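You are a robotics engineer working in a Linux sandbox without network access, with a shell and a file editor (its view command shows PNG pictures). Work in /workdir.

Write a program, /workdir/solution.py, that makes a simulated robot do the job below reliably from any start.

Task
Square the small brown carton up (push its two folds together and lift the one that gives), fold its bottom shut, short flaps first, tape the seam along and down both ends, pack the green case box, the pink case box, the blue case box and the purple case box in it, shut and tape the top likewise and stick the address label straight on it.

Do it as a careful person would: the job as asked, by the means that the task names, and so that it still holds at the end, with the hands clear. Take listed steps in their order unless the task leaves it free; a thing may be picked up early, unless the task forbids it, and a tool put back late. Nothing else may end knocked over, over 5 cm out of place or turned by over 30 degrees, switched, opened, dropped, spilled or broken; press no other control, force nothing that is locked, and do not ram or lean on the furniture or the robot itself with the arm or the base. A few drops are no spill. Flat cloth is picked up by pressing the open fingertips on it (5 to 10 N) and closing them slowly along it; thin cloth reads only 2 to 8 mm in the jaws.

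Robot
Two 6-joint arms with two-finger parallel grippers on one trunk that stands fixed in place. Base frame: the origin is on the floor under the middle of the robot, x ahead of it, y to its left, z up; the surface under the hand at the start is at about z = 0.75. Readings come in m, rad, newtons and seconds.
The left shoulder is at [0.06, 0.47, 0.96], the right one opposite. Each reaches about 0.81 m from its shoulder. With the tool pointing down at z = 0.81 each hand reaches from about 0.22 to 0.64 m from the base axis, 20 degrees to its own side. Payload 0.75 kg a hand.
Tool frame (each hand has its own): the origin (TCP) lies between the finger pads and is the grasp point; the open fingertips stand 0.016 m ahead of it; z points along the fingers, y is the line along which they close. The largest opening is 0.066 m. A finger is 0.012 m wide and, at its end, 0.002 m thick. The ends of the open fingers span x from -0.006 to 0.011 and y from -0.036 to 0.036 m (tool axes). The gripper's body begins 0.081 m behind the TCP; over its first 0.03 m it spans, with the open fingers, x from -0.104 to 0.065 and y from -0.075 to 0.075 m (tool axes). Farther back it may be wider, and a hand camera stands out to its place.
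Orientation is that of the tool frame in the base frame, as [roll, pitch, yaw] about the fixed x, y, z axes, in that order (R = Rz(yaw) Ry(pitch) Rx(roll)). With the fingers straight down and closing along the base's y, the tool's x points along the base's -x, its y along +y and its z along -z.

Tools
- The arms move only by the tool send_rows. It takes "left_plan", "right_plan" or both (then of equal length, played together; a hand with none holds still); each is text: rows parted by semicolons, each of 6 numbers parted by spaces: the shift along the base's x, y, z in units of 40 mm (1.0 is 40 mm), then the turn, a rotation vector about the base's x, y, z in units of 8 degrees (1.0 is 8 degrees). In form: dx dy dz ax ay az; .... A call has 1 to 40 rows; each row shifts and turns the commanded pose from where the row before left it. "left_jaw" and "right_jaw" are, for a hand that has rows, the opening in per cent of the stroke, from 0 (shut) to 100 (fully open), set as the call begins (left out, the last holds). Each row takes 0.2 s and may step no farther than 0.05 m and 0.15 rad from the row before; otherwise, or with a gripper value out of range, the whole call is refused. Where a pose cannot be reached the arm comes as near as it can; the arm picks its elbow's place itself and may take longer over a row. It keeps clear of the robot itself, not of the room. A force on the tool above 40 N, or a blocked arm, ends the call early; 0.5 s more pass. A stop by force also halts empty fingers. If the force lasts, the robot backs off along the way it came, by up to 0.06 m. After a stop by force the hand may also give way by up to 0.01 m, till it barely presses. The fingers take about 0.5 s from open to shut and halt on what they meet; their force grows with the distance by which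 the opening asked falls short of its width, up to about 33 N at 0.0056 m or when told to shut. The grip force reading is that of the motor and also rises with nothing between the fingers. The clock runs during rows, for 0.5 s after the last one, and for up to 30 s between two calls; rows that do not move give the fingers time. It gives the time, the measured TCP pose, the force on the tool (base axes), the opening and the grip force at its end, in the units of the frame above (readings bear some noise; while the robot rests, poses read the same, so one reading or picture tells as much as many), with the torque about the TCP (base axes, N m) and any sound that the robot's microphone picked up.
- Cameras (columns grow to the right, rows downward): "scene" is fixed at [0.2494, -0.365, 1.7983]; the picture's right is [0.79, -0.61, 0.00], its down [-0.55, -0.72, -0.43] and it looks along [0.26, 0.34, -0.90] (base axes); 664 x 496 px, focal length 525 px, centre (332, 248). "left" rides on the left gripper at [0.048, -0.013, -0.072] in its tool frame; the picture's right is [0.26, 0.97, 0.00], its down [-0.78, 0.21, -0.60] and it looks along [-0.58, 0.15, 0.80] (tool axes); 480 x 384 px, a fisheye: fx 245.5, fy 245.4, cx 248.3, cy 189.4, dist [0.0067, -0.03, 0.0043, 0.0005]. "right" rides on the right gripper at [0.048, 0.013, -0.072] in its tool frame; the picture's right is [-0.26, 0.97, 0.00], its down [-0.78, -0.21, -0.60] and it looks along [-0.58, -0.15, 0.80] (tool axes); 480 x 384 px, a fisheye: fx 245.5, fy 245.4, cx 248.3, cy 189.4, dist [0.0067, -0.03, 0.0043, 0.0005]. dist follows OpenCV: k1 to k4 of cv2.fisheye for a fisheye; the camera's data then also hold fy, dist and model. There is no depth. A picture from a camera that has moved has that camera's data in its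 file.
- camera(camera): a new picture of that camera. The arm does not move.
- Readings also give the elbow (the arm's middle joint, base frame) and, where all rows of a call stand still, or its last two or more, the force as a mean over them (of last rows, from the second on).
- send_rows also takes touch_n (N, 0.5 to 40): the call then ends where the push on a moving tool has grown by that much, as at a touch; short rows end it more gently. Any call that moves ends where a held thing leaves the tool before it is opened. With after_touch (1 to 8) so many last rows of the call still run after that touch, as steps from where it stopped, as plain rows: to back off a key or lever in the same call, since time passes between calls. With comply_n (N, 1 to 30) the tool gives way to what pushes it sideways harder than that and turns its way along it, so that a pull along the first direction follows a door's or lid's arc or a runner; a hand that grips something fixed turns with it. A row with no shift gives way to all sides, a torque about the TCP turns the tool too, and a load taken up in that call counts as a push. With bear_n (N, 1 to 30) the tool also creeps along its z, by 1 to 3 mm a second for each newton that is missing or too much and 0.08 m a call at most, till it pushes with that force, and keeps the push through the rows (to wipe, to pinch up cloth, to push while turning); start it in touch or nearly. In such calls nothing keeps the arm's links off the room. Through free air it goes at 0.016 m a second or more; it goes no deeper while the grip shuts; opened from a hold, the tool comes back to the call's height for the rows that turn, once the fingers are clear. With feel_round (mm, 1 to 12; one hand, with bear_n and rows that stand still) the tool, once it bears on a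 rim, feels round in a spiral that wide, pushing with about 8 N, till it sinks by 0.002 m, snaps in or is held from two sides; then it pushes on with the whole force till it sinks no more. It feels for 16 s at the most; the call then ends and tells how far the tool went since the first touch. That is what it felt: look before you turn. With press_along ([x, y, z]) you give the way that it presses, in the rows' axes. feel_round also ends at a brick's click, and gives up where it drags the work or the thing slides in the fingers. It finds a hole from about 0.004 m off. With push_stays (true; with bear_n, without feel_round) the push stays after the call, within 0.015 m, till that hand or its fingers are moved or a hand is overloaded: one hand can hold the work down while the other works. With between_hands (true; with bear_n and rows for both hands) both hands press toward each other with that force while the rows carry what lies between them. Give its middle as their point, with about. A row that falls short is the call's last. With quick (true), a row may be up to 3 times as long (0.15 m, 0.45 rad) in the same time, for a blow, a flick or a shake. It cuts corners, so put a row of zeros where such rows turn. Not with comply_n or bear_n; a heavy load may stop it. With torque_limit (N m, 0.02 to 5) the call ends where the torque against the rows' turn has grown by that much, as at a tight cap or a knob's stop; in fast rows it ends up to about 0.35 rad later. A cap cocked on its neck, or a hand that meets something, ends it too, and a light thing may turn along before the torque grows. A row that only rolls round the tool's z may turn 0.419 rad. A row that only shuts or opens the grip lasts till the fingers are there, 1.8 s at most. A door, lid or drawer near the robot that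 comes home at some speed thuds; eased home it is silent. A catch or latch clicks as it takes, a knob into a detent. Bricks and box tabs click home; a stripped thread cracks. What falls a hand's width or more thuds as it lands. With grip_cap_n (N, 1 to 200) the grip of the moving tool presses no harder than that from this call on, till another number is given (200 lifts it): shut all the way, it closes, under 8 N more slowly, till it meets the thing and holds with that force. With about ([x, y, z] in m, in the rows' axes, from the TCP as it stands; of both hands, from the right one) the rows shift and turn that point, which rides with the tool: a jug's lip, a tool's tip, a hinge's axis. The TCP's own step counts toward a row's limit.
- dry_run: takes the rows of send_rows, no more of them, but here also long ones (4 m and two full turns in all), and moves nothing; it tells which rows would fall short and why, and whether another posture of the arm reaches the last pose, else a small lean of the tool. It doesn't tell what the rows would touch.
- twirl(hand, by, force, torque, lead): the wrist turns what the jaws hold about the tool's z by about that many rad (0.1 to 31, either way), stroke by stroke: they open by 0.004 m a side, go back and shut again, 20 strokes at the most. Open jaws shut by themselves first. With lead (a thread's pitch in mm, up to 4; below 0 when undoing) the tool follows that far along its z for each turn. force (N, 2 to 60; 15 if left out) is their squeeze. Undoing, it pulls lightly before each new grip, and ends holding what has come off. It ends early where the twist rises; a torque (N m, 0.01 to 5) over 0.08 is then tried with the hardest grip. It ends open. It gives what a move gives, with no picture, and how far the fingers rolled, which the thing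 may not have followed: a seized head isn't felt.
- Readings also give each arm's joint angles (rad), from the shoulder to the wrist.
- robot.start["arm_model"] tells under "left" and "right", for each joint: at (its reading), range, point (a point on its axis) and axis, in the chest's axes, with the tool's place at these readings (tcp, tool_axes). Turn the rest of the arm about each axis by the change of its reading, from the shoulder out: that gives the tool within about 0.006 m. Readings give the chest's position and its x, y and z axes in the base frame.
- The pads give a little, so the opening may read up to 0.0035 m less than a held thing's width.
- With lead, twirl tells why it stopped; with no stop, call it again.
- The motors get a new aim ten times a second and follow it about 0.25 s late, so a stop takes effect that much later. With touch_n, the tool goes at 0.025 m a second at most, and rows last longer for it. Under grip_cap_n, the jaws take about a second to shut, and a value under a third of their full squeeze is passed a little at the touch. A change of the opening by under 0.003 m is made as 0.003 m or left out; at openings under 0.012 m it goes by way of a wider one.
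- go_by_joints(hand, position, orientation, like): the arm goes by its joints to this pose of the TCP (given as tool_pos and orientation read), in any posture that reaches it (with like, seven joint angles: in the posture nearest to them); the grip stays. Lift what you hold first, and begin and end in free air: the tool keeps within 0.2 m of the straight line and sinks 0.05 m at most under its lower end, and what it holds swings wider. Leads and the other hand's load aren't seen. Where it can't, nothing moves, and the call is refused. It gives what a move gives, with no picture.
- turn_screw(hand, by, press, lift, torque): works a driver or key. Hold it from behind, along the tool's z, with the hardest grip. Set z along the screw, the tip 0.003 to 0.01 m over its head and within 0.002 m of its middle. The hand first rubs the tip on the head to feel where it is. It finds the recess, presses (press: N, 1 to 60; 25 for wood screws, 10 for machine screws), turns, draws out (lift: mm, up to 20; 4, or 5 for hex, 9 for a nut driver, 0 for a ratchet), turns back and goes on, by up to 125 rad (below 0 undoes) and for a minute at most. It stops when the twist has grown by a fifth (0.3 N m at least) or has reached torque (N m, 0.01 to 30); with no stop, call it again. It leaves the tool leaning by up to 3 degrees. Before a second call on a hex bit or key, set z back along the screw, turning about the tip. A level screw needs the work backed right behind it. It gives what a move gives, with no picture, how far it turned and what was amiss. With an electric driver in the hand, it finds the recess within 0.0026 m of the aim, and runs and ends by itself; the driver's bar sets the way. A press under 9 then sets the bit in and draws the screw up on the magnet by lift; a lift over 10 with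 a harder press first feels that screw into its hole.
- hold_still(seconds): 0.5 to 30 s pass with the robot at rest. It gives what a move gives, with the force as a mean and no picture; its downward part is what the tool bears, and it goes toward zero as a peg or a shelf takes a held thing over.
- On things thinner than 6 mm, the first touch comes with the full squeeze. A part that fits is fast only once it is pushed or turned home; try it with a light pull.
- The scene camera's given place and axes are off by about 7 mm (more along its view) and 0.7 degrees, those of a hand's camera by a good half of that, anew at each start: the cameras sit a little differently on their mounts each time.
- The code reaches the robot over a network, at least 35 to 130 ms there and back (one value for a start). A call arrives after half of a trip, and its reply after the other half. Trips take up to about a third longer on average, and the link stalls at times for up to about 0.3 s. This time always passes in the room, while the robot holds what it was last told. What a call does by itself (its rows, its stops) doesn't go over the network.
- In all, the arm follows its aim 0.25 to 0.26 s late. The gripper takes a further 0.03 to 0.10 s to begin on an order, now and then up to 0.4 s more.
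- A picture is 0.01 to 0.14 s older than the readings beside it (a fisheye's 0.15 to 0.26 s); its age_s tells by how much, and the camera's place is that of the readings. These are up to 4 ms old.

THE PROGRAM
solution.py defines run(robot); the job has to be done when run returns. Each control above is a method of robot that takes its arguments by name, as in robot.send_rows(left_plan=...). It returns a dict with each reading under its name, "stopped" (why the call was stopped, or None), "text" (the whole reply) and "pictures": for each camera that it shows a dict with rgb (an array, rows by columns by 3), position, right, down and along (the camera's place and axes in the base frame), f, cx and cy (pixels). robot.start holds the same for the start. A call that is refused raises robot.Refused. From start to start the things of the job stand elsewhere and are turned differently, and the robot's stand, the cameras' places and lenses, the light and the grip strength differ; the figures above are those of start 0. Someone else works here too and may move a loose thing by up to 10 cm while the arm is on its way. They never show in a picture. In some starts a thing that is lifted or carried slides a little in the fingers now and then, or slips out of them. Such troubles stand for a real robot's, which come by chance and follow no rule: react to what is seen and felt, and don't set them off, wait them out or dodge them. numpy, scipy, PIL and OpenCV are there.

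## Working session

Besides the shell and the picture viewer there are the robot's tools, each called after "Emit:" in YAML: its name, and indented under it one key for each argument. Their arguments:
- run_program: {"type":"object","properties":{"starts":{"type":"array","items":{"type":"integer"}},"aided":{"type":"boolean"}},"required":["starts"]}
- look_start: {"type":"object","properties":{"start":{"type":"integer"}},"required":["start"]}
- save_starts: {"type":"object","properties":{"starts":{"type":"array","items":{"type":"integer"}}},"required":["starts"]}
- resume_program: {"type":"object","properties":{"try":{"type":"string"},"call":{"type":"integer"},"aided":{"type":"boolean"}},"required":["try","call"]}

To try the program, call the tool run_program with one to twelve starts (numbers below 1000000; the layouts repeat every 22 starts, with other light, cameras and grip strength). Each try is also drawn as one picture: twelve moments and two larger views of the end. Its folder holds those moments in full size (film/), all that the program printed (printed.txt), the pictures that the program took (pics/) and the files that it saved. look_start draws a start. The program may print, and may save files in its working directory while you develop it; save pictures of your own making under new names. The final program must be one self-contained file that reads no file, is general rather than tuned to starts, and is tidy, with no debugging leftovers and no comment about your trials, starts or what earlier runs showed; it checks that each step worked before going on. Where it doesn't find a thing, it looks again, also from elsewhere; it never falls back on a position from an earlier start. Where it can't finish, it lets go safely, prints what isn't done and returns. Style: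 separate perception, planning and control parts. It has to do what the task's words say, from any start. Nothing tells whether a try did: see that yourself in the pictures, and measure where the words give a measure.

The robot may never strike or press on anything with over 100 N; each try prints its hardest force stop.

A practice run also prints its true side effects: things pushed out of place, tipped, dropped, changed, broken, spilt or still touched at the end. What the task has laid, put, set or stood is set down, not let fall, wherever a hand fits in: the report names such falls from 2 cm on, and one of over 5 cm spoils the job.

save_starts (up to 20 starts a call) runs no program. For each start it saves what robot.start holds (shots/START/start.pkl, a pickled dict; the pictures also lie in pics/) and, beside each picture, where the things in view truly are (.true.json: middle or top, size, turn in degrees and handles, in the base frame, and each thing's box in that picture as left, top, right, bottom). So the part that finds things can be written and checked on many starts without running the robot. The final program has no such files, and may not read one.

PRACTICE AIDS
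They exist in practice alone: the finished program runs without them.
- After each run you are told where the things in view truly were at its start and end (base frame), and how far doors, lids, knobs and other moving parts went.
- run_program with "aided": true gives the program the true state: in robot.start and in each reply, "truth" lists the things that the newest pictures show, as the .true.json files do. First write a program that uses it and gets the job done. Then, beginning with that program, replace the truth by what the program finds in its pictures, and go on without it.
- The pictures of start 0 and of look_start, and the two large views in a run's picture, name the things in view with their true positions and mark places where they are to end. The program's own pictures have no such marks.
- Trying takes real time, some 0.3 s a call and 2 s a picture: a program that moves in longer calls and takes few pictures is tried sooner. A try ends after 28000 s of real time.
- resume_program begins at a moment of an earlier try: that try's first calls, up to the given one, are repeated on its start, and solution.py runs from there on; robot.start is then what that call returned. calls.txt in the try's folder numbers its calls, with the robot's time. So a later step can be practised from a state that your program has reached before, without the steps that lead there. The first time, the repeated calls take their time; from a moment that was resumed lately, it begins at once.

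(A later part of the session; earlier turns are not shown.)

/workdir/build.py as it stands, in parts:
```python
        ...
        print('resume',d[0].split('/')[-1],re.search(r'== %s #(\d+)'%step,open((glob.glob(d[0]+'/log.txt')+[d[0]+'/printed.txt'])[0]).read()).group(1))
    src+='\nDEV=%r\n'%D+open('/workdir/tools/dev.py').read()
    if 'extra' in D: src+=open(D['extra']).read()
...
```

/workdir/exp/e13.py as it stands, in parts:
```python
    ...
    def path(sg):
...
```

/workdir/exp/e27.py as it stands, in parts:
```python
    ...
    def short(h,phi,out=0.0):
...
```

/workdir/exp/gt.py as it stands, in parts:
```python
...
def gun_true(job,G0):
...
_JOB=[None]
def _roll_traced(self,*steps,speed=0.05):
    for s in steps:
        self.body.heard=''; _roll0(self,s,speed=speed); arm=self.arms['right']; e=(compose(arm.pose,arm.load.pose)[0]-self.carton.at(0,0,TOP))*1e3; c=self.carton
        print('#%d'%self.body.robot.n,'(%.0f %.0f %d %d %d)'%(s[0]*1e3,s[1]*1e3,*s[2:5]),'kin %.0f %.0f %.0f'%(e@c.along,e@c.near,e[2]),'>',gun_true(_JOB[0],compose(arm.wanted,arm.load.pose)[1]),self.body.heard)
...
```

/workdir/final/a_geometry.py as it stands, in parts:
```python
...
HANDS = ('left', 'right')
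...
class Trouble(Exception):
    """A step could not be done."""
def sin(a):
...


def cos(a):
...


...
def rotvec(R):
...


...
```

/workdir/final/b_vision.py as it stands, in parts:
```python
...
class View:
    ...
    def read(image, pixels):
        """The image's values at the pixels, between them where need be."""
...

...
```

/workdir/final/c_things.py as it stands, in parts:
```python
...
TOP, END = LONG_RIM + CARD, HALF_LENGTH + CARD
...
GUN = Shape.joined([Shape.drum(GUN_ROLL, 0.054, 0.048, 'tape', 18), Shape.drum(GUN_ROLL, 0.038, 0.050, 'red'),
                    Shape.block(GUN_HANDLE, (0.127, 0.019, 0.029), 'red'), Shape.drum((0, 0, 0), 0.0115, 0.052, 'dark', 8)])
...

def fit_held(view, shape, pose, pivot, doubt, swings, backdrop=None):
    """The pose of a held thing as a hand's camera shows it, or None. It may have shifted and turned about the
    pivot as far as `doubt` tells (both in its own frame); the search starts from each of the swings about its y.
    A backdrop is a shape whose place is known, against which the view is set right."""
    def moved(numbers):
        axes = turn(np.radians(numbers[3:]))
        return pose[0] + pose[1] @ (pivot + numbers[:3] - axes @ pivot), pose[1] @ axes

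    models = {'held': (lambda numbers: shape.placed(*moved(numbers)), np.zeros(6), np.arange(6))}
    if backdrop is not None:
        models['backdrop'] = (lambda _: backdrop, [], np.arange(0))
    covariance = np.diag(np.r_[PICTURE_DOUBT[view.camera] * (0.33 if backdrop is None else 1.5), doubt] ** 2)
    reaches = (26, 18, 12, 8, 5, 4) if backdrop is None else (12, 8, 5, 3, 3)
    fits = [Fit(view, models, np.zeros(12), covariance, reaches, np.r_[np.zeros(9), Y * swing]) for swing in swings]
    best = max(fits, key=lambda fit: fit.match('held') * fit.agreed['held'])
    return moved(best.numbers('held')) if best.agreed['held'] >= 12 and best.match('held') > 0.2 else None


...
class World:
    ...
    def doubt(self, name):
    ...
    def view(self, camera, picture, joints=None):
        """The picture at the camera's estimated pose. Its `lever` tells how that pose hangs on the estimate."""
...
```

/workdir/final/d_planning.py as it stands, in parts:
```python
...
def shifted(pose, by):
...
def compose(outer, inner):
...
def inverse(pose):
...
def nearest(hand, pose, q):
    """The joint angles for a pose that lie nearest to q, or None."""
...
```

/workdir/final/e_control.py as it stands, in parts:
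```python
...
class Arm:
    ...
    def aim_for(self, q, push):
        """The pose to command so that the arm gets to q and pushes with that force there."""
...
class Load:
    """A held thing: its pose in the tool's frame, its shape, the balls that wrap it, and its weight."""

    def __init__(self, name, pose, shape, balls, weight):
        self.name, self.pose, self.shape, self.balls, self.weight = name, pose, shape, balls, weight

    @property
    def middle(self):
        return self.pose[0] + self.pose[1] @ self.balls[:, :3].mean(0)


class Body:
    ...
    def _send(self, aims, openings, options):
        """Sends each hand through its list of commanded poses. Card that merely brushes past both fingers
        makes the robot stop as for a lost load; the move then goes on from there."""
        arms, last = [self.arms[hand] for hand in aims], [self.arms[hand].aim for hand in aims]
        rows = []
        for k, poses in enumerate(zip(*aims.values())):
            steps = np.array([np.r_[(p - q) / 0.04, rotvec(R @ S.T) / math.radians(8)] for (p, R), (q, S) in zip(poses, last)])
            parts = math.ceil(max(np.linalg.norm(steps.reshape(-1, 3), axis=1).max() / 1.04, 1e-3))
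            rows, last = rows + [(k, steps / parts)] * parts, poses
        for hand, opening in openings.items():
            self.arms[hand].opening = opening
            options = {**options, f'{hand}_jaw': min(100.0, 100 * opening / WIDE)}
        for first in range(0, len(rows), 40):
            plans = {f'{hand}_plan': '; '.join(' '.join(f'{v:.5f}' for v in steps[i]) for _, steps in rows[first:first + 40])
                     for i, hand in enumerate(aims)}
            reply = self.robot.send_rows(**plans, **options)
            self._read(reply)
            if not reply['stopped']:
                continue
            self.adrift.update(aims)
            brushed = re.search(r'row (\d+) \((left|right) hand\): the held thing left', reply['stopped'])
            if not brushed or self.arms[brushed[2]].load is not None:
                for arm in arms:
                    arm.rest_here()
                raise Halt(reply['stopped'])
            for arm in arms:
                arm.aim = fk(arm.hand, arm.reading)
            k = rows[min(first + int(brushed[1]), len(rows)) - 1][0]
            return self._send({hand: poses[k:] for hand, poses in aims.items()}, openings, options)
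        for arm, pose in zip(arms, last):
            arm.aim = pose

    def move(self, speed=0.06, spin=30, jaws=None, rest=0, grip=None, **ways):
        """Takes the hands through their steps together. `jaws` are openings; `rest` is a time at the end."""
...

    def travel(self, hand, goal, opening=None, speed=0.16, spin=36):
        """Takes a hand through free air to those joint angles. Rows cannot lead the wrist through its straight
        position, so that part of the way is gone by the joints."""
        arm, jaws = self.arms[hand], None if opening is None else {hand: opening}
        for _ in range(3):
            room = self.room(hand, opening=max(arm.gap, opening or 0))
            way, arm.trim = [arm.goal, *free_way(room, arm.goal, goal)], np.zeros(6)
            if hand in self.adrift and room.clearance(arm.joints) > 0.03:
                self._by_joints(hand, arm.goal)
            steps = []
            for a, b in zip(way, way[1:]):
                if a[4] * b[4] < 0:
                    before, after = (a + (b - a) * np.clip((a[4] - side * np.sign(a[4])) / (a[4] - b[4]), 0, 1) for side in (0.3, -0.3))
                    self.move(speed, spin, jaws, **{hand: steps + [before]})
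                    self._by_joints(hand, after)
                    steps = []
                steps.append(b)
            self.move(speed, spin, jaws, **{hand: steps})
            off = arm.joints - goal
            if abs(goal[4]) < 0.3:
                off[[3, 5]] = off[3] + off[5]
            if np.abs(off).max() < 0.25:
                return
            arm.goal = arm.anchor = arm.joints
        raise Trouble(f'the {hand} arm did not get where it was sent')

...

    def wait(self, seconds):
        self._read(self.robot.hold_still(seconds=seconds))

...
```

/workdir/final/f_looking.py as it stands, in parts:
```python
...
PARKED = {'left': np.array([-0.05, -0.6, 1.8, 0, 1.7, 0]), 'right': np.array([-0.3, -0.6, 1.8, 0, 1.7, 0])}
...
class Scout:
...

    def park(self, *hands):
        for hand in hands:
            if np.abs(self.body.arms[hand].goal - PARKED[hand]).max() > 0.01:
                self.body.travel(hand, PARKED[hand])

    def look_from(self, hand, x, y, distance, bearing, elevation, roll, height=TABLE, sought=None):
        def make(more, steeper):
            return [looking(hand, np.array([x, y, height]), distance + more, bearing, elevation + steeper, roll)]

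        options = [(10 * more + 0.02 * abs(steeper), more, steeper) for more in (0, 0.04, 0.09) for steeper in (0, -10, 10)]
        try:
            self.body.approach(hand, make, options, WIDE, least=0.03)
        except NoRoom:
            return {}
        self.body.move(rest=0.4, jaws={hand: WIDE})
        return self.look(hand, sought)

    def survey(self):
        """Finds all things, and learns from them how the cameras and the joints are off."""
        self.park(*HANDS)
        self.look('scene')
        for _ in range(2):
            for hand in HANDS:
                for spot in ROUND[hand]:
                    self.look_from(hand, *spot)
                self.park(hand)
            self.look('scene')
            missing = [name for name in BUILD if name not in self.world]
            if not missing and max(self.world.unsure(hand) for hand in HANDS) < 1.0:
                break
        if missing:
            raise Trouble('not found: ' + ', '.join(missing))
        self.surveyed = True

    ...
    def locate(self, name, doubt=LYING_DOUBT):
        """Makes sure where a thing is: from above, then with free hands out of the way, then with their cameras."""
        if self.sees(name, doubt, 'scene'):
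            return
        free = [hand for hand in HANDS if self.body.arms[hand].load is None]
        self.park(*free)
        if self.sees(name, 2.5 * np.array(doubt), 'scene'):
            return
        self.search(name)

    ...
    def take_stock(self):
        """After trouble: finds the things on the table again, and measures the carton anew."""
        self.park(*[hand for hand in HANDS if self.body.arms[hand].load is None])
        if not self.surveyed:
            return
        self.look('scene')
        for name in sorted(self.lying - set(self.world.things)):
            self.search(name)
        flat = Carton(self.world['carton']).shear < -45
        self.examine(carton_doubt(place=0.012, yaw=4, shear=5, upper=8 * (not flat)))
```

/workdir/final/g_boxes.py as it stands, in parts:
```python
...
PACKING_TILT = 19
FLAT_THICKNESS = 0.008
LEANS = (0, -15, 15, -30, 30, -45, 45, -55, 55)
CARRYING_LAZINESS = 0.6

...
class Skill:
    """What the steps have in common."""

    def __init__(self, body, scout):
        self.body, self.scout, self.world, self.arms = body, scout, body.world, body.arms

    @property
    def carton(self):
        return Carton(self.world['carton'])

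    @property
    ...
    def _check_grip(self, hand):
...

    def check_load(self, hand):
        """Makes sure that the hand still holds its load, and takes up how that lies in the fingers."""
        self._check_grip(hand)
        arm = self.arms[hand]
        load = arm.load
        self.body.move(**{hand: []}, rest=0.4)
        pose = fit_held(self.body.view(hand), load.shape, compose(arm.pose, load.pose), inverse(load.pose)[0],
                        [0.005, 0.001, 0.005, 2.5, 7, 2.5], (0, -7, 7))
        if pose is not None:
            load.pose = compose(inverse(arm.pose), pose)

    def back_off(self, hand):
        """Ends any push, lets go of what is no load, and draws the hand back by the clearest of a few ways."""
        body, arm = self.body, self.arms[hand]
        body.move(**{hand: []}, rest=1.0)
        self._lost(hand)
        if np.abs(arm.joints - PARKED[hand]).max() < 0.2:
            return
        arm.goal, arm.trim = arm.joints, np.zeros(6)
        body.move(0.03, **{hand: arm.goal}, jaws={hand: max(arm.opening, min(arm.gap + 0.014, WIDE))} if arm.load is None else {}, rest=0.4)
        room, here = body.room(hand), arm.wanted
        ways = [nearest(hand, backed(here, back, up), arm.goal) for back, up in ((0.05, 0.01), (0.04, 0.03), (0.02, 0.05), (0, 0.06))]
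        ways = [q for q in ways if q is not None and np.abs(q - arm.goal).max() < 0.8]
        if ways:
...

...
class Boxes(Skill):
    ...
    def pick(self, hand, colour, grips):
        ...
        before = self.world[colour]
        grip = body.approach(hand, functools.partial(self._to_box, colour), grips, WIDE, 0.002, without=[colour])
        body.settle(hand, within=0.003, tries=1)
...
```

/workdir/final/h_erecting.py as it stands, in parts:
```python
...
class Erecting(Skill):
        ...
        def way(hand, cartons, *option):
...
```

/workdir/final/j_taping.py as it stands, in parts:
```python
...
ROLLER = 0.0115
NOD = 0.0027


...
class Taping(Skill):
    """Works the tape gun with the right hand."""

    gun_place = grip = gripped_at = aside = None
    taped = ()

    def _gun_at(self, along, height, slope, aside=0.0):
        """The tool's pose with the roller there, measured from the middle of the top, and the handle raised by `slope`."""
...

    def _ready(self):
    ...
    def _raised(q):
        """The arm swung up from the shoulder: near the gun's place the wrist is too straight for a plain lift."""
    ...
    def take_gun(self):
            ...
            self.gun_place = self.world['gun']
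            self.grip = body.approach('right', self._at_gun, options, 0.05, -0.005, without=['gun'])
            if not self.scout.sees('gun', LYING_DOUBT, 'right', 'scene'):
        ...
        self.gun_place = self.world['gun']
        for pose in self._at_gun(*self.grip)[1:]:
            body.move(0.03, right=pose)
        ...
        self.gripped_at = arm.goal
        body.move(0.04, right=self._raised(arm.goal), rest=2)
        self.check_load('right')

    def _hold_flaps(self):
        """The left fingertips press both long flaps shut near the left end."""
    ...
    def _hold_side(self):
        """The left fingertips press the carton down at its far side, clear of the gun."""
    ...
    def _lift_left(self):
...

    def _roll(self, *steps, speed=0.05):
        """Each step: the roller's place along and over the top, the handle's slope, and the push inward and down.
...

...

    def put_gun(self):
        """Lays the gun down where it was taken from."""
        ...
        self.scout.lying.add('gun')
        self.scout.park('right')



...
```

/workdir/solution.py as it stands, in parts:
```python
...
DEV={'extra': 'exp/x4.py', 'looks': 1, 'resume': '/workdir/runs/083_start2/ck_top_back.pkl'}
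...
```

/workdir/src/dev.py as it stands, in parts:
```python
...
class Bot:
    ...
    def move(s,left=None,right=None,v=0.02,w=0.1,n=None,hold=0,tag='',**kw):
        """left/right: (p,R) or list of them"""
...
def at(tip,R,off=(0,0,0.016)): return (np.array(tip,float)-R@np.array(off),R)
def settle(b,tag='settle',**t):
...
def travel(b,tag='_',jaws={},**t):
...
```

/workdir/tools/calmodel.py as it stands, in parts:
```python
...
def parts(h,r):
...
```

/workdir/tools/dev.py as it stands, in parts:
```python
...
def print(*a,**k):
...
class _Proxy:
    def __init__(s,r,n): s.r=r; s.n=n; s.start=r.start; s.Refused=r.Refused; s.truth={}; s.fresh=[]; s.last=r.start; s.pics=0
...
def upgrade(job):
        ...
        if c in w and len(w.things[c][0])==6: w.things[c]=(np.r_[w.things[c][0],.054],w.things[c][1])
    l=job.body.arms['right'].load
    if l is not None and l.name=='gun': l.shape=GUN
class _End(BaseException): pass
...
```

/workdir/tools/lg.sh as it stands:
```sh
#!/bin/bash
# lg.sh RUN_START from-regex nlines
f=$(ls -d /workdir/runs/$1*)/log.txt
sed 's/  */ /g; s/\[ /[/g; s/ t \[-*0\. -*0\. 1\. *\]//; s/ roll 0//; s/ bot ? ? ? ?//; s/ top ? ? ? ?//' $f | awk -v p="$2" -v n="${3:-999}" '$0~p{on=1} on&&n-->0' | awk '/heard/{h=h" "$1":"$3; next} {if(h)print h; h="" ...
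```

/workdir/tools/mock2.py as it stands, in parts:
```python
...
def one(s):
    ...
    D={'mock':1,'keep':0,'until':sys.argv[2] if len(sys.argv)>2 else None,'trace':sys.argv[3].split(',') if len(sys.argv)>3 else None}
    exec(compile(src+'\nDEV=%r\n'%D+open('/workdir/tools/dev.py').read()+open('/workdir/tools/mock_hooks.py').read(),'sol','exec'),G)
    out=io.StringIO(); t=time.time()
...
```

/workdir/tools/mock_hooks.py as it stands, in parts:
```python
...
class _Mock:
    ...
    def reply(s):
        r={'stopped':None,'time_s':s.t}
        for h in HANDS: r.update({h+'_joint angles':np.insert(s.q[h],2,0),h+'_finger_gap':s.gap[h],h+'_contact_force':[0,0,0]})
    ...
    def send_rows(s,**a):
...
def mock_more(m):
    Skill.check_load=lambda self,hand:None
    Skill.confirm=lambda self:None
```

```bash
cd /workdir && python3 - <<'EOF'
import sys; sys.path.insert(0,'tools'); from ed import *
sub('e',"""    def wait(self, seconds):""","""    def listen(self):
        \"\"\"The sounds since this was last asked.\"\"\"
        heard, self.heard = self.heard, ''
        return heard

    def wait(self, seconds):""")
cut('g',"    def check_load(self, hand):","    def back_off",'''    def check_load(self, hand, camera=None, doubt=HELD_DOUBT, backdrop=None):
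        """Makes sure that the hand still holds its load. Takes up how that lies in the fingers, and tells whether it could."""
        self.body.move(**{hand: []}, rest=0.4)
        self._check_grip(hand)
        arm = self.arms[hand]
        load = arm.load
        pose = fit_held(self.body.view(camera or hand), load.shape, compose(arm.pose, load.pose), inverse(load.pose)[0], doubt, backdrop)
        if pose is not None:
            load.pose = compose(inverse(arm.pose), pose)
        return pose is not None

''')
sub('g',"FLAT_THICKNESS = 0.008\n","FLAT_THICKNESS = 0.008\nHELD_DOUBT = (0.005, 0.001, 0.005, 2.5, 7, 2.5)\n")
sub('c',"doubt, swings, backdrop=None)","doubt, backdrop=None)")
sub('c',"the search starts from each of the swings about its y.","most of all it may have swung about its y.")
sub('c',"np.r_[np.zeros(9), Y * swing]) for swing in swings]","np.r_[np.zeros(9), Y * swing * doubt[4]]) for swing in (0, -1, 1)]")
cut('j',"    def _roll(self, *steps","    def put_gun",'''    def _aim(self):
        """Takes up how the gun lies in the fingers. The left camera looks along the seam and tells best how far
        the roller is off it; what it finds the right camera to be out by is kept for later looks."""
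        load = self.arms['right'].load
        seen = self.check_load('right')
        before = load.pose
        if not self.check_load('right', 'left', SIGHTED_DOUBT if seen else HELD_DOUBT, self.carton.shape) and not seen:
            raise Trouble('the tape gun is not to be seen in the hand')
        self.mend = compose(inverse(before), load.pose) if seen else None

    def _aim_again(self):
        load = self.arms['right'].load
        if self.mend is not None and self.check_load('right'):
            load.pose = compose(load.pose, self.mend)

    def _roll(self, *steps, speed=0.025):
        """Each step: the roller's place along and over the top, the handle's slope, and the push inward and down.
        The gun nods in the fingers under the push. After each step the roller is steered back to its line.
        Gives the sounds: tape rips as it pays out and snaps as it parts."""
        carton, arm = self.carton, self.arms['right']
        self.body.listen()
        for a, height, slope, inward, down in steps:
            push, across = carton.along * inward - Z * down, carton.along * sin(slope) - Z * cos(slope)
            pose = shifted(self._gun_at(a, height, slope, self.line + self.steer), across * NOD * (push @ across))
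            self.body.move(speed, 20, right=(*pose, push))
            off = (compose(arm.pose, arm.load.pose)[0] - carton.middle) @ carton.near - self.line
            self.steer = np.clip(self.steer - 0.6 * off, -0.015, 0.015)
        return self.body.listen()

    def _up_first_wall(self):
        """Starts the strip halfway down the right end wall; where it does not take, tries again a little aside."""
        body = self.body
        for self.line in (0, 0.007, -0.007):
            body.travel('right', nearest('right', self._ready(), np.zeros(6)), speed=0.1, spin=25)
            self._aim()
            body.move(right=[self._gun_at(-WALL - 0.04, -DEPTH, 80), self._gun_at(-WALL - 0.012, -DEPTH, 84, self.line)])
            body.settle('right')
            self.steer = 0.0
            self._roll((-WALL, -DEPTH, 84, 2.5, 0), (-WALL, -DEPTH, 84, 5, 0))
            if 'rip' in self._roll((-WALL, -0.03, 83, 5, 0), (-WALL, -0.015, 80, 5, 0), (-WALL, -0.003, 77, 4.5, 0)):
                return
            self._roll((-WALL - 0.015, -0.005, 77, 0, 0), (-WALL - 0.05, 0.02, 70, 0, 0))
        raise Trouble('the tape does not take')

    def _along_seam(self):
        """Tells whether the tape ran all the way. Once it holds the flaps, the left hand moves out of its way."""
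        heard = [self._roll((-WALL, 0.005, 74, 4, 0), (-WALL + 0.004, 0.02, 68, 2.5, 0), (-END + 0.008, 0.02, 64, 1, 0),
                            (-END + 0.012, ROLLER, 62, 1, 7), (-0.085, ROLLER, 60, 1, 7), (-0.055, ROLLER, 58, 1, 7), speed=0.04)]
        self._lift_left()
        self.body.move(left=shifted(self.arms['left'].wanted, -self.carton.near * 0.14 + self.carton.along * 0.02))
        self._hold_side()
        heard += [self._roll((a, ROLLER, slope, 1, 7), speed=0.05) for a, slope in ((-0.02, 54), (0.03, 46), (0.08, 36), (0.112, 26))]
        return all('rip' in sounds and 'snap' not in sounds for sounds in heard)

    def _down_second_wall(self):
        """Swings wide of the edge, where the roller would catch between the flaps. Tells whether the tape ran."""
        self._roll((WALL - 0.005, ROLLER, 20, 0, 5), (WALL + 0.012, 0.012, 15, 0, 1), (WALL + 0.022, 0, 12, 0, 0))
        self._aim_again()
        heard = self._roll((WALL + 0.018, -0.018, 10, 0, 0), (WALL, -0.018, 10, -3, 0), (WALL, -0.018, 10, -6, 0))
        lower = self._roll((WALL, -0.034, 11, -6, 1), (WALL, -0.05, 14, -6, 2))
        self._roll((WALL + 0.012, -0.045, 17, 0, 0))
        return 'rip' in lower and 'snap' not in heard + lower

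    def tape(self, end):
        """Rolls the tape up the right end wall, along the seam and down the left end wall, and pulls it off."""
        self._hold_flaps()
        self._up_first_wall()
        whole = [self._along_seam(), self._down_second_wall()]
        self._roll((WALL + 0.06, -0.02, 25, 0, 0), (WALL + 0.115, 0.04, 36, 0, 0), speed=0.05)
        self._lift_left()
        self.scout.park('left')
        if all(whole):
            self.taped.add(end)

''')
cut('j',"    gun_place = grip =","    def _gun_at",'''    def __init__(self, body, scout):
        super().__init__(body, scout)
        self.gun_place = self.gripped_at = self.mend = None
        self.line = self.steer = 0.0
        self.taped = set()

''')
sub('j',"self.grip = body.approach","grip = body.approach")
sub('j',"*self.grip)","*grip)")
sub('j',"NOD = 0.0027\n","WALL = END + ROLLER\nDEPTH = 0.044\nNOD = 0.0027\nSIGHTED_DOUBT = (0.002, 0.001, 0.002, 1, 3, 1)\n")
sub('tools/dev.py',"    l=job.body","    job.taping.taped=set(getattr(job.taping,'taped',()))\n    l=job.body")
s=open('exp/gt.py').read()
s=s[:s.index('def _roll_traced')]+'''def _roll_traced(self,*steps,speed=0.025):
    all_=''
    for s in steps:
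        h=_roll0(self,s,speed=speed); all_+=h; arm=self.arms['right']; e=(compose(arm.pose,arm.load.pose)[0]-self.carton.at(0,0,TOP))*1e3; c=self.carton
        print('#%d'%self.body.robot.n,'(%.0f %.0f %d %d %d)'%(s[0]*1e3,s[1]*1e3,*s[2:5]),'kin %.0f %.0f %.0f'%(e@c.along,e@c.near,e[2]),'>',gun_true(_JOB[0],compose(arm.wanted,arm.load.pose)[1]).split(' fl')[0],h)
    return all_
_roll0=Taping._roll
_cl0=Skill.check_load
def _cl(self,hand,camera=None,*a):
    arm=self.arms[hand]; p=arm.load.pose; r=_cl0(self,hand,camera,*a); d=compose(inverse(p),arm.load.pose); print('  fit',camera,r,np.round(d[0]*1e3),np.round(np.degrees(rotvec(d[1])),1)); return r
def dev_setup(job):
    _JOB[0]=job; Taping._roll=_roll_traced; Skill.check_load=_cl; DEV['heard']=0
'''
open('exp/gt.py','w').write(s)
EOF
./build.py from=083_start2:top_gun extra=exp/gt.py until=top_back troubles=1
```

```text
resume 083_start2 687
```

Emit:
resume_program:
  try: "083_start2"
  call: 687
  aided: true

```text
start 2: the program ran to its end; ended at 1398 s after 93 calls; force stops 0; side effects: order gun is still touched; picture: runs/090_start2/film.png
truly, at the start (base frame, m): green case box middle [0.392, 0.154, 0.769], turned 98.0 degrees; small brown carton inside top [0.427, -0.042, 0.838], turned -107.0 degrees; pink case box middle [0.309, 0.292, 0.769], turned 46.0 degrees; blue case box middle [0.506, 0.171, 0.769], turned 63.0 degrees; purple case box middle [0.628, -0.281, 0.769], turned 67.0 degrees; address label middle [0.65, 0.155, 0.825], turned -60.0 degrees; small brown carton back bottom flap middle [0.331, -0.191, 0.762], turned to 0.0 degrees (shut 90.0, open 0.0); small brown carton front bottom flap middle [0.38, -0.028, 0.752], turned to 0.0 degrees (shut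 90.0, open 0.0); small brown carton left bottom flap middle [0.394, 0.004, 0.759], turned to 0.0 degrees (shut 90.0, open 0.0); small brown carton back wall middle [0.421, -0.218, 0.762], turned to 178.0 degrees (shut 90.0, open 0.0); small brown carton left wall middle [0.48, -0.022, 0.759], turned to 2.0 degrees (shut 90.0, open 0.0); small brown carton back top flap middle [0.511, -0.245, 0.762], turned to 0.0 degrees (shut 90.0, open 0.0); small brown carton front top flap middle [0.56, -0.082, 0.752], turned to 0.0 degrees (shut 90.0, open 0.0); small brown carton left top flap middle [0.566, -0.048, 0.759], turned to 0.0 degrees (shut 90.0, open 0.0); label feeder middle [0.673, 0.168, 0.787], turned -60.0 degrees
truly, at the end (base frame, m): small brown carton middle [0.485, -0.087, 0.802], turned -36.0 degrees; address label middle [0.65, 0.155, 0.825], turned -60.0 degrees; red tape gun middle [0.161, 0.045, 1.133], turned -34.0 degrees; small brown carton left top flap middle [0.373, -0.112, 0.849], turned to 90.0 degrees (shut 90.0, open 0.0); small brown carton left wall middle [0.337, -0.088, 0.802], turned to 87.8 degrees (shut 90.0, open 0.0); small brown carton front top flap middle [0.459, -0.122, 0.853], turned to 90.3 degrees (shut 90.0, open 0.0); small brown carton back top flap middle [0.413, -0.196, 0.853], turned to 90.2 degrees (shut 90.0, open 0.0); small brown carton right top flap middle [0.499, -0.207, 0.849], turned to 90.0 degrees (shut 90.0, open 0.0); small brown carton back wall middle [0.388, -0.231, 0.802], turned to 92.2 degrees (shut 90.0, open 0.0); label feeder middle [0.673, 0.168, 0.787], turned -60.0 degrees
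truly, parts that move: small brown carton back bottom flap turns from 90 (shut) to 0 (open) degrees: 0 at the start, 0 to 90.3 on the way, 90 at the end; small brown carton front bottom flap turns from 90 (shut) to 0 (open) degrees: 0 at the start, 0 to 90.3 on the way, 90 at the end; small brown carton left bottom flap turns from 90 (shut) to 0 (open) degrees: 0 at the start, 0 to 90 on the way, 89.7 at the end; small brown carton back wall turns from 90 (shut) to 0 (open) degrees: 178 at the start, 92.2 to 178 on the way, 92.2 at the end; small brown carton left wall turns from 90 (shut) to 0 (open) degrees: 2 at the start, 2 to 87.8 on the way, 87.8 at the end; small brown carton back top flap turns from 90 (shut) to 0 (open) degrees: 0 at the start, 0 to 90.3 on the way, 90.2 at the end; small brown carton front top flap turns from 90 (shut) to 0 (open) degrees: 0 at the start, -0.3 to 90.3 on the way, 90.3 at the end; small brown carton left top flap turns from 90 (shut) to 0 (open) degrees: 0 at the start, 0 to 124.5 on the way, 90 at the end
Trouble at "top tape": the left hand has no room for the next move
FAILED top tape #780 NoRoom('the left hand has no room for the next move')
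```

```bash
cd /workdir && tools/lg.sh 090 . 60
```

```text
 fit None True [-9. -1. 22.] [0.3 -7.9 0.1]
 fit left True [1. -0. 8.] [-0. -2.2 -0.2]
#703 (-135 -44 84 2 0) kin -135 -2 -43 > a-137 n-2 h-41 al83 roll-1 |C 436 -159 y55 
#705 (-135 -44 84 5 0) kin -128 -1 -44 > a-137 n-1 h-43 al81 roll-1 |C 436 -159 y55 rip
#707 (-135 -30 83 5 0) kin -126 2 -33 > a-138 n-3 h-32 al79 roll-2 |C 436 -159 y55 rip
#709 (-135 -15 80 5 0) kin -125 -1 -19 > a-137 n-5 h-17 al76 roll-2 |C 436 -159 y55 rip
#711 (-135 -3 77 4 0) kin -124 -1 -5 > a-134 n-5 h-2 al74 roll-2 |C 436 -159 y55 
#713 (-135 5 74 4 0) kin -120 -2 3 > a-132 n-6 h6 al72 roll-2 |C 436 -159 y55 
#715 (-131 20 68 2 0) kin -119 -2 16 > a-119 n-6 h18 al69 roll-2 |C 436 -159 y55 
#717 (-115 20 64 1 0) kin -112 1 18 > a-115 n-4 h20 al64 roll-2 |C 436 -159 y55 
#719 (-112 12 62 1 7) kin -107 -1 8 > a-111 n-1 h11 al60 roll0 |C 436 -159 y55 rip
#721 (-85 12 60 1 7) kin -78 3 7 > a-82 n2 h10 al59 roll0 |C 436 -159 y55 rip
#723 (-55 12 58 1 7) kin -48 2 7 > a-52 n1 h11 al57 roll0 |C 436 -159 y55 rip
#732 (-20 12 54 1 7) kin -16 3 6 > a-21 n0 h10 al51 roll0 |C 436 -159 y55 rip
#734 (30 12 46 1 7) kin 35 -3 4 > a28 n-6 h10 al43 roll0 |C 436 -159 y55 rip, rip
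#736 (80 12 36 1 7) kin 86 1 1 > a79 n-3 h10 al33 roll0 |C 436 -159 y55 rip
#738 (112 12 26 1 7) kin 114 1 -1 > a107 n-3 h12 al21 roll0 |C 436 -159 y55 rip
#740 (130 12 20 0 5) kin 136 0 -7 > a136 n-8 h-7 al22 roll-1 |C 436 -159 y55 
#742 (147 12 15 0 1) kin 147 -0 10 > a145 n-8 h13 al15 roll-1 |C 436 -159 y55 
#744 (157 0 12 0 0) kin 156 -2 3 > a155 n-10 h4 al13 roll-1 |C 436 -159 y55 
 fit None True [-1. -2. -5.] [-0.4 1.8 -0.8]
#748 (153 -18 10 0 0) kin 153 -0 -15 > a152 n-11 h-12 al10 roll-1 |C 436 -158 y55 
#750 (135 -18 10 -3 0) kin 136 0 -15 > a135 n-10 h-12 al10 roll-1 |C 436 -158 y55 rip
#752 (135 -18 10 -6 0) kin 136 0 -13 > a135 n-10 h-11 al10 roll-1 |C 436 -158 y55 
#754 (135 -34 11 -6 1) kin 134 -0 -21 > a135 n-10 h-19 al10 roll-1 |C 436 -158 y55 
#756 (135 -50 14 -6 2) kin 135 -1 -22 > a135 n-10 h-19 al10 roll-1 |C 436 -158 y55 
#758 (147 -45 17 0 0) kin 144 -3 -14 > a144 n-14 h-12 al13 roll-1 |C 436 -158 y55 
#760 (195 -20 25 0 0) kin 191 -2 11 > a193 n-14 h13 al21 roll-2 |C 436 -158 y55 
#762 (250 40 36 0 0) kin 245 1 70 > a246 n-11 h72 al32 roll-2 |C 436 -158 y55 snap
 est [432 -162 804] yaw 53.7 sh 2.1 up [90 90 90 90]
 tru [435 -159 802] yaw 54.1 t [0.01 -0. 1. ] th [87.8] bot 90 ? ? ? top 90 90 ? 90
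== top_tape #768 t1386
 at #768 choose:1003 < approach:1293 < _hold_flaps:2186 < tape:2276
 #768 |R tip 146 74 1053 e(-3 3 27) F(0 3 -7) g21.8
 est [432 -162 804] yaw 53.7 sh 2.1 up [90 90 90 90]
 tru [435 -159 802] yaw 54.1 t [0.01 -0. 1. ] th [87.8] bot 90 ? ? ? top 90 90 ? 90
Trouble at "top tape": the left hand has no room for the next move
== top_tape2 #769 t1386
 est [432 -162 804] yaw 53.7 sh 2.4 up [89 90 89 89]
 tru [437 -159 802] yaw 54.0 th [87.8] bot ? 90 ? ? top 90 90 90 90
== recover #779 t1398
 at #779 choose:1003 < approach:1293 < _hold_flaps:2186 < tape:2276
 #779 |L tip 303 89 1003 e(1 -2 -1) F(0 0 4) g66.0 |R tip 143 76 1133 e(-3 2 19) F(1 3 -8) g21.8
 est [432 -162 804] yaw 53.7 sh 2.4 up [89 90 89 89]
 tru [437 -159 802] yaw 54.0 th [87.8] bot ? 90 ? ? top 90 90 90 90
FAILED top tape #780 NoRoom('the left hand has no room for the next move')
```

```bash
cd /workdir && cat > exp/x7.py <<'EOF'
def dev_top_tape(job):
    T=job.taping; body=job.body; arm=body.arms['right']; p=body.robot
    body.travel('right', nearest('right', T._ready(), np.zeros(6)), speed=0.1, spin=25); T.check_load('right')
    body.move(right=[T._gun_at(-.1,.12,60),T._gun_at(0,.12,45),T._gun_at(.1,.11,25),T._gun_at(WALL+.04,.09,10),T._gun_at(WALL+.04,.03,10)])
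    print(np.round(arm.aim[0],3))
    for dx,dy in ((0,0),(.03,0),(.05,0),(.07,0),(.09,0),(.12,0),(0,-.06),(0,-.12),(.05,-.06)):
        r=p.dry_run(right_plan='%f %f 0 0 0 0; '%(dx/.04,dy/.04)+'; '.join(['0 0 -0.125 0 0 0']*20)); print(dx,dy,r['text'][:330])
    r=p.send_rows(right_plan='; '.join(['0 0 -0.25 0 0 0']*8)); print({k:v for k,v in r.items() if k not in ('truth',) and 'left' not in k})
    raise _End
EOF
./build.py from=083_start2:top_gun extra=exp/x7.py until=top_back troubles=0
```

```text
resume 083_start2 687
```

Emit:
resume_program:
  try: "083_start2"
  call: 687

```text
start 2: the program ran to its end; ended at 1324 s after 15 calls; force stops 0; side effects: order gun is still touched; picture: runs/091_start2/film.png
truly, at the start (base frame, m): green case box middle [0.392, 0.154, 0.769], turned 98.0 degrees; small brown carton inside top [0.427, -0.042, 0.838], turned -107.0 degrees; pink case box middle [0.309, 0.292, 0.769], turned 46.0 degrees; blue case box middle [0.506, 0.171, 0.769], turned 63.0 degrees; purple case box middle [0.628, -0.281, 0.769], turned 67.0 degrees; address label middle [0.65, 0.155, 0.825], turned -60.0 degrees; small brown carton back bottom flap middle [0.331, -0.191, 0.762], turned to 0.0 degrees (shut 90.0, open 0.0); small brown carton front bottom flap middle [0.38, -0.028, 0.752], turned to 0.0 degrees (shut 90.0, open 0.0); small brown carton left bottom flap middle [0.394, 0.004, 0.759], turned to 0.0 degrees (shut 90.0, open 0.0); small brown carton back wall middle [0.421, -0.218, 0.762], turned to 178.0 degrees (shut 90.0, open 0.0); small brown carton left wall middle [0.48, -0.022, 0.759], turned to 2.0 degrees (shut 90.0, open 0.0); small brown carton back top flap middle [0.511, -0.245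, 0.762], turned to 0.0 degrees (shut 90.0, open 0.0); small brown carton front top flap middle [0.56, -0.082, 0.752], turned to 0.0 degrees (shut 90.0, open 0.0); small brown carton left top flap middle [0.566, -0.048, 0.759], turned to 0.0 degrees (shut 90.0, open 0.0); label feeder middle [0.673, 0.168, 0.787], turned -60.0 degrees
truly, at the end (base frame, m): small brown carton middle [0.485, -0.087, 0.802], turned -36.0 degrees; green case box middle [0.508, -0.164, 0.776], turned 145.0 degrees; small brown carton inside top [0.434, -0.157, 0.758], turned -36.0 degrees; pink case box middle [0.46, -0.229, 0.776], turned 143.0 degrees; purple case box middle [0.367, -0.156, 0.776], turned 145.0 degrees; address label middle [0.65, 0.155, 0.825], turned -60.0 degrees; red tape gun middle [0.193, 0.022, 0.907], turned -38.0 degrees; small brown carton left top flap middle [0.373, -0.112, 0.85], turned to 88.9 degrees (shut 90.0, open 0.0); small brown carton front top flap middle [0.464, -0.115, 0.879], turned to 53.1 degrees (shut 90.0, open 0.0); small brown carton left wall middle [0.337, -0.088, 0.802], turned to 87.8 degrees (shut 90.0, open 0.0); small brown carton back top flap middle [0.407, -0.204, 0.881], turned to 50.4 degrees (shut 90.0, open 0.0); small brown carton left bottom flap middle [0.373, -0.112, 0.755], turned to 89.7 degrees (shut 90.0, open 0.0); small brown carton right top flap middle [0.499, -0.207, 0.85], turned to 88.9 degrees (shut 90.0, open 0.0); small brown carton front bottom flap middle [0.459, -0.122, 0.752], turned to 90.0 degrees (shut 90.0, open 0.0); small brown carton back wall middle [0.388, -0.231, 0.802], turned to 92.2 degrees (shut 90.0, open 0.0); small brown carton back bottom flap middle [0.413, -0.196, 0.752], turned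 to 90.0 degrees (shut 90.0, open 0.0)
truly, parts that move: small brown carton back bottom flap turns from 90 (shut) to 0 (open) degrees: 0 at the start, 0 to 90 on the way, 90 at the end; small brown carton front bottom flap turns from 90 (shut) to 0 (open) degrees: 0 at the start, 0 to 90 on the way, 90 at the end; small brown carton left bottom flap turns from 90 (shut) to 0 (open) degrees: 0 at the start, 0 to 89.7 on the way, 89.7 at the end; small brown carton back wall turns from 90 (shut) to 0 (open) degrees: 178 at the start, 92.2 to 178 on the way, 92.2 at the end; small brown carton left wall turns from 90 (shut) to 0 (open) degrees: 2 at the start, 2 to 87.8 on the way, 87.8 at the end; small brown carton back top flap turns from 90 (shut) to 0 (open) degrees: 0 at the start, 0 to 50.4 on the way, 50.4 at the end; small brown carton front top flap turns from 90 (shut) to 0 (open) degrees: 0 at the start, 0 to 53.1 on the way, 53.1 at the end; small brown carton left top flap turns from 90 (shut) to 0 (open) degrees: 0 at the start, 0 to 88.9 on the way, 88.9 at the end
```

```bash
cd /workdir && cat runs/091*/log.txt | cut -c1-1500
```

```text
[0.167 0.049 0.958]
0 0 right hand would fall short: row 14, 15, 16, 17, 18, 19, 20, 21 (row 14: the arm would meet the robot's body; short by 0.005 m and 0.0 rad; no clear posture reaches the last pose from here)
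0.03 0 right hand would fall short: row 14, 15, 16, 17, 18, 19, 20, 21 (row 14: the arm would meet the robot's body; short by 0.004 m and 0.0 rad; no clear posture reaches the last pose from here; it does with the tool turned by [-0.087, 0.506, 0.07] rad about the base axes)
0.05 0 right hand would fall short: row 14, 15, 16, 17, 18, 19, 20, 21 (row 14: the arm would meet the robot's body; short by 0.004 m and 0.0 rad; no clear posture reaches the last pose from here; it does with the tool turned by [-0.087, 0.506, 0.07] rad about the base axes)
0.07 0 right hand would fall short: row 14, 15, 16, 17, 18, 19, 20, 21 (row 14: the arm would meet the robot's body; short by 0.007 m and 0.0 rad; no clear posture reaches the last pose from here; it does with the tool turned by [-0.087, 0.506, 0.07] rad about the base axes)
0.09 0 right hand would fall short: row 14, 15, 16, 17, 18, 19, 20, 21 (row 14: the arm would meet the robot's body; short by 0.007 m and 0.0 rad; no clear posture reaches the last pose from here; it does with the tool turned by [-0.087, 0.506, 0.07] rad about the base axes)
0.12 0 right hand would fall short: row 15, 16, 17, 18, 19, 20, 21 (row 15: the arm would meet the robot's body; short by 0.004 m and 0.0 rad; no clear posture reaches the last pose from here; it does with the tool turned by [-0.122, 0.401, -0.314] rad about the base axes)
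0 -0.06 right hand would fall short: row 14, 15, 16, 17, 18, 19, 20, 21 (row 14: the arm would meet the robot's body; short by 0.007 m and 0.0 rad; no clear posture reaches the last pose from here)
0 -0.12 right hand would fall short: row 14, 15, 16, 17, 18, 19, 20, 21 (row 14: the arm would meet the robot's body; short by 0.006 m and 0.0 rad; no clear posture reaches the last pose from here)
0.05 -0.06 right hand would fall short: row 14, 15, 16, 17, 18, 19, 20, 21 (row 14: the arm would meet the robot's body; short by 0.007 m and 0.0 rad; no clear posture reaches the last pose from here; it does with the tool turned by [-0.087, 0.506, 0.07] rad about the base axes)
{'stopped': None, 'text': "time_s: 1323.8\nleft_tool_pos: [0.3491, 0.01, 1.0061]\nleft_orientation: [-3.084, 0.578, 2.025]\nleft_contact_force: [1.7, -0.6, 1.8]\nleft_moment: [0.14, 0.2, -0.03]\nleft_finger_gap: 0.066\nleft_finger_force: 0.1\nleft_joint angles: [0.956, 0.288, 0.0, 1.475, 0.197, 0.824, -0.271]\nleft_elbow: [0.142, 0.354, 1.2312]\nright_tool_pos: [0.1686, 0.0443, 0.891]\nright_orientation: [-1.749, 0.127, -1.428]\nright_contact_force: [-1.4, 0.7, -1.6]\nright_moment: [0.12, 0.15, -0.27]\nright_finger_gap: 0.0218\nright_finger_force: 32.5\nright_joint angles: [1.745, 0.824, 0.0, 1.45, -1.429, 1.464, 0.826]\nright_elbow: [0.0149, -0.213, 1.12]\nright hand out of reach, approached as far as the arm can: row 7 (row 7: the arm would meet the robot's body; short by 0.01 m and 0.0 rad)\nright joints allow a turn about the tool's z of: [2.094, -0.175]\nchest position: [0.0001, -0.0002, 0.9601]\nchest axes: [[1.0, 0.0, 0.0], [0.0, 1.0, 0.0], [0.0, 0.0, 1.0]]", 'time_s': 1323.8, 'right_tool_pos': [0.1686, 0.0443, 0.891], 'right_orientation': [-1.749, 0.127, -1.428], 'right_contact_force': [-1.4, 0.7, -1.6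], 'right_moment': [0.12, 0.15, -0.27], 'right_finger_gap': 0.0218, 'right_finger_force': 32.5, 'right_joint angles': [1.745, 0.824, 0.0, 1.45, -1.429, 1.464, 0.826], 'right_elbow': [0.0149, -0.213, 1.12], 'right hand out of reach, approached as far as the arm can': "row 7 (row 7: the arm would meet the robot's body; short by 0.01 m and 0.0 rad)", "right joints allow a t
```

```bash
cd /workdir && python3 - <<'EOF'
import sys; sys.path.insert(0,'tools'); from ed import *
sub('e',"""            if not reply['stopped']:
                continue
""","""            short.update(hand for hand in aims if f'{hand} hand out of reach' in reply['text'])
            if not reply['stopped']:
                continue
""")
sub('e',"        rows = []\n","        rows, short = [], set()\n")
sub('e',"""        for arm, pose in zip(arms, last):
            arm.aim = pose
""","""        for arm, pose in zip(arms, last):
            arm.aim = arm.aim_for(arm.joints, arm.push) if arm.hand in short else pose
        self.adrift |= short
""")
sub('tools/mock_hooks.py',"r={'stopped':None,","r={'stopped':None,'text':'','heard':'rip',")
sub('tools/mock_hooks.py',"Skill.check_load=lambda self,hand:None","Skill.check_load=lambda self,*a:True")
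sub('e',"self.shape, self.balls, self.weight = name, pose, shape, balls, weight\n","self.shape, self.balls, self.weight = name, pose, shape, balls, weight\n        self.rest = None\n")
sub('e','''the balls that wrap it, and its weight."""''','''the balls that wrap it, and its weight.
    `rest` are joint angles at which it can be held out of the way."""''')
cut('f',"    def park(self, *hands):","    def look_from",'''    def park(self, *hands):
        for arm in (self.body.arms[hand] for hand in hands):
            rest = PARKED[arm.hand] if arm.load is None else arm.load.rest
            if rest is not None and np.abs(arm.goal - rest).max() > 0.01:
                self.body.travel(arm.hand, rest)

''')
sub('f',"""        free = [hand for hand in HANDS if self.body.arms[hand].load is None]
        self.park(*free)
""","""        self.park(*HANDS)
""")
sub('f',"self.park(*[hand for hand in HANDS if self.body.arms[hand].load is None])","self.park(*HANDS)")
sub('e',"def travel(self, hand, goal, opening=None, speed=0.16, spin=36):","def travel(self, hand, goal, opening=None):")
sub('e',"""else {hand: opening}
""","""else {hand: opening}
        speed, spin = (0.16, 36) if arm.load is None else (0.1, 25)
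""")
sub('j',", speed=0.1, spin=25)",")",2)
sub('j',"""        body.move(0.04, right=self._raised(arm.goal), rest=2)
""","""        arm.load.rest = self._raised(arm.goal)
        body.move(0.04, right=arm.load.rest, rest=2)
""")
sub('j',"body.travel('right', self._raised(self.gripped_at))","self.scout.park('right')")
cut('j',"    def _aim(self):","    def _roll(",'''    def _aim(self, camera):
        """Takes up where the gun is: the right camera shows how it lies in the fingers, and the other one
        where that puts the roller against the carton."""
        seen = self.check_load('right')
        if not self.check_load('right', camera, SIGHTED_DOUBT if seen else HELD_DOUBT, self.carton.shape) and not seen:
            raise Trouble('the tape gun is not to be seen in the hand')

''')
sub('j',"self._aim()","self._aim('left')")
cut('j',"        self._aim_again()","        return 'rip' in lower",'''        self._aim('scene')
        self.line = self.steer = 0.0

        def down(height, gap, push):
            """The handle rises as far as it must to keep the hand over the robot's base."""
            return WALL + gap, height, max(10, 10 + 220 * (LOW_ROLLER - self.carton.middle[2] - TOP - height)), -push, push / 5

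        heard = self._roll(down(-0.018, 0.018, 0), down(-0.018, 0, 3), down(-0.018, 0, 5))
        lower = self._roll(down(-0.030, 0, 5), down(-0.040, 0, 5), down(-0.050, 0, 5))
        self._roll(down(-0.050, 0.012, 0))
''')
sub('j',"DEPTH = 0.044\n","DEPTH = 0.044\nLOW_ROLLER = 0.837\n")
sub('j',"self.gun_place = self.gripped_at = self.mend = None","self.gun_place = self.gripped_at = None")
sub('j',"""        self._hold_flaps()
        self._up""","""        self.scout.park('right')
        self._hold_flaps()
        self._up""")
sub('tools/dev.py',"l.shape=GUN","l.shape=GUN; l.rest=Taping._raised(job.taping.gripped_at)")
EOF
./build.py from=083_start2:top_gun extra=exp/gt.py until=top_back troubles=1
```

```text
resume 083_start2 687
```

Emit:
resume_program:
  try: "083_start2"
  call: 687
  aided: true

```text
start 2: the program ran to its end; ended at 1423 s after 97 calls; force stops 0; side effects: none; picture: runs/092_start2/film.png
truly, at the start (base frame, m): green case box middle [0.392, 0.154, 0.769], turned 98.0 degrees; small brown carton inside top [0.427, -0.042, 0.838], turned -107.0 degrees; pink case box middle [0.309, 0.292, 0.769], turned 46.0 degrees; blue case box middle [0.506, 0.171, 0.769], turned 63.0 degrees; purple case box middle [0.628, -0.281, 0.769], turned 67.0 degrees; address label middle [0.65, 0.155, 0.825], turned -60.0 degrees; small brown carton back bottom flap middle [0.331, -0.191, 0.762], turned to 0.0 degrees (shut 90.0, open 0.0); small brown carton front bottom flap middle [0.38, -0.028, 0.752], turned to 0.0 degrees (shut 90.0, open 0.0); small brown carton left bottom flap middle [0.394, 0.004, 0.759], turned to 0.0 degrees (shut 90.0, open 0.0); small brown carton back wall middle [0.421, -0.218, 0.762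], turned to 178.0 degrees (shut 90.0, open 0.0); small brown carton left wall middle [0.48, -0.022, 0.759], turned to 2.0 degrees (shut 90.0, open 0.0); small brown carton back top flap middle [0.511, -0.245, 0.762], turned to 0.0 degrees (shut 90.0, open 0.0); small brown carton front top flap middle [0.56, -0.082, 0.752], turned to 0.0 degrees (shut 90.0, open 0.0); small brown carton left top flap middle [0.566, -0.048, 0.759], turned to 0.0 degrees (shut 90.0, open 0.0); label feeder middle [0.673, 0.168, 0.787], turned -60.0 degrees
truly, at the end (base frame, m): small brown carton middle [0.485, -0.087, 0.802], turned -36.0 degrees; address label middle [0.65, 0.155, 0.825], turned -60.0 degrees; red tape gun middle [0.45, -0.449, 0.779], turned 7.0 degrees
truly, parts that move: small brown carton back bottom flap turns from 90 (shut) to 0 (open) degrees: 0 at the start, 0 to 90 on the way, 90 at the end; small brown carton front bottom flap turns from 90 (shut) to 0 (open) degrees: 0 at the start, 0 to 90 on the way, 90 at the end; small brown carton left bottom flap turns from 90 (shut) to 0 (open) degrees: 0 at the start, 0 to 89.7 on the way, 89.7 at the end; small brown carton back wall turns from 90 (shut) to 0 (open) degrees: 178 at the start, 92.2 to 178 on the way, 92.2 at the end; small brown carton left wall turns from 90 (shut) to 0 (open) degrees: 2 at the start, 2 to 87.8 on the way, 87.8 at the end; small brown carton back top flap turns from 90 (shut) to 0 (open) degrees: 0 at the start, 0 to 90.3 on the way, 90.2 at the end; small brown carton front top flap turns from 90 (shut) to 0 (open) degrees: 0 at the start, 0 to 90.3 on the way, 90.3 at the end; small brown carton left top flap turns from 90 (shut) to 0 (open) degrees: 0 at the start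, 0 to 90 on the way, 90 at the end
```

```bash
cd /workdir && tools/lg.sh 092 . 70 | sed 's/|C.*y5.//'
```

```text
 fit None True [-7. -2. 14.] [1.5 -4.8 -0.3]
 fit left True [1. -0. 4.] [0.1 -1.1 -0.1]
#702 (-135 -44 84 2 0) kin -133 0 -47 > a-137 n-1 h-46 al83 roll0  
#704 (-135 -44 84 5 0) kin -126 -0 -47 > a-136 n0 h-45 al81 roll0  rip
#706 (-135 -30 83 5 0) kin -124 1 -34 > a-138 n-2 h-34 al79 roll-1  rip
#708 (-135 -15 80 5 0) kin -124 -0 -23 > a-137 n-3 h-22 al76 roll-1  
#710 (-135 -3 77 4 0) kin -124 -0 -10 > a-137 n-5 h-8 al73 roll-1  rip
#712 (-135 5 74 4 0) kin -119 -2 1 > a-130 n-8 h3 al72 roll-2  
#714 (-131 20 68 2 0) kin -118 -2 13 > a-122 n-8 h14 al68 roll-2  
#716 (-115 20 64 1 0) kin -112 0 15 > a-115 n-6 h16 al64 roll-2  
#718 (-112 12 62 1 7) kin -108 -3 8 > a-112 n-5 h10 al60 roll0  rip
#720 (-85 12 60 1 7) kin -78 3 8 > a-83 n1 h10 al58 roll0  rip
#722 (-55 12 58 1 7) kin -48 1 9 > a-53 n0 h10 al56 roll-0  rip
#733 (-20 12 54 1 7) kin -14 1 7 > a-20 n-4 h9 al51 roll0  rip
#735 (30 12 46 1 7) kin 35 1 5 > a28 n-5 h10 al43 roll0  rip, rip
#737 (80 12 36 1 7) kin 85 2 0 > a76 n-6 h10 al31 roll0  rip
#739 (112 12 26 1 7) kin 117 -1 -4 > a106 n-10 h10 al21 roll0  rip
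#741 (130 12 20 0 5) kin 135 1 -6 > a125 n-8 h9 al16 roll0  
#743 (147 12 15 0 1) kin 147 1 8 > a144 n-9 h10 al15 roll0  
#745 (157 0 12 0 0) kin 157 -1 -1 > a154 n-13 h0 al13 roll0  
 fit None True [2. 0. -8.] [-0.1 2.5 -0.1]
 fit scene True [1. -2. -1.] [-0.4 -0.3 -0.5]
#751 (153 -18 10 0 0) kin 152 0 -18 > a151 n-2 h-12 al9 roll-0  
#753 (135 -18 10 -3 0) kin 136 -2 -21 > a136 n-5 h-18 al10 roll0  
#755 (135 -18 10 -5 1) kin 136 -2 -21 > a136 n-3 h-19 al10 roll-0  rip
#757 (135 -30 11 -5 1) kin 135 0 -30 > a136 n-2 h-29 al12 roll-0  
#759 (135 -40 14 -5 1) kin 136 1 -41 > a136 n0 h-38 al14 roll1  
#761 (135 -50 16 -5 1) kin 135 -1 -49 > a136 n-3 h-46 al16 roll0  rip
#763 (147 -50 16 0 0) kin 146 1 -50 > a145 n-0 h-47 al16 roll-0  
#765 (195 -20 25 0 0) kin 196 -1 -21 > a196 n-4 h-19 al25 roll0  
#767 (250 40 36 0 0) kin 248 0 40 > a247 n-4 h41 al36 roll-0  snap
 est [432 -162 804] yaw 53.6 sh 2.1 up [90 90 90 90]
 tru [436 -159 802] yaw 54.0 th [87.8] bot 90 ? ? ? top 90 90 ? 90
== top_tape #773 t1389
 fit None True [3. 2. -11.] [-0.5 4.1 0.6]
 est [432 -162 804] yaw 53.6 sh 2.1 up [90 90 90 90]
 tru front [0.485, -0.087, 0.802] yaw 54.0 tilt 90 
== top_back #784 t1422
```

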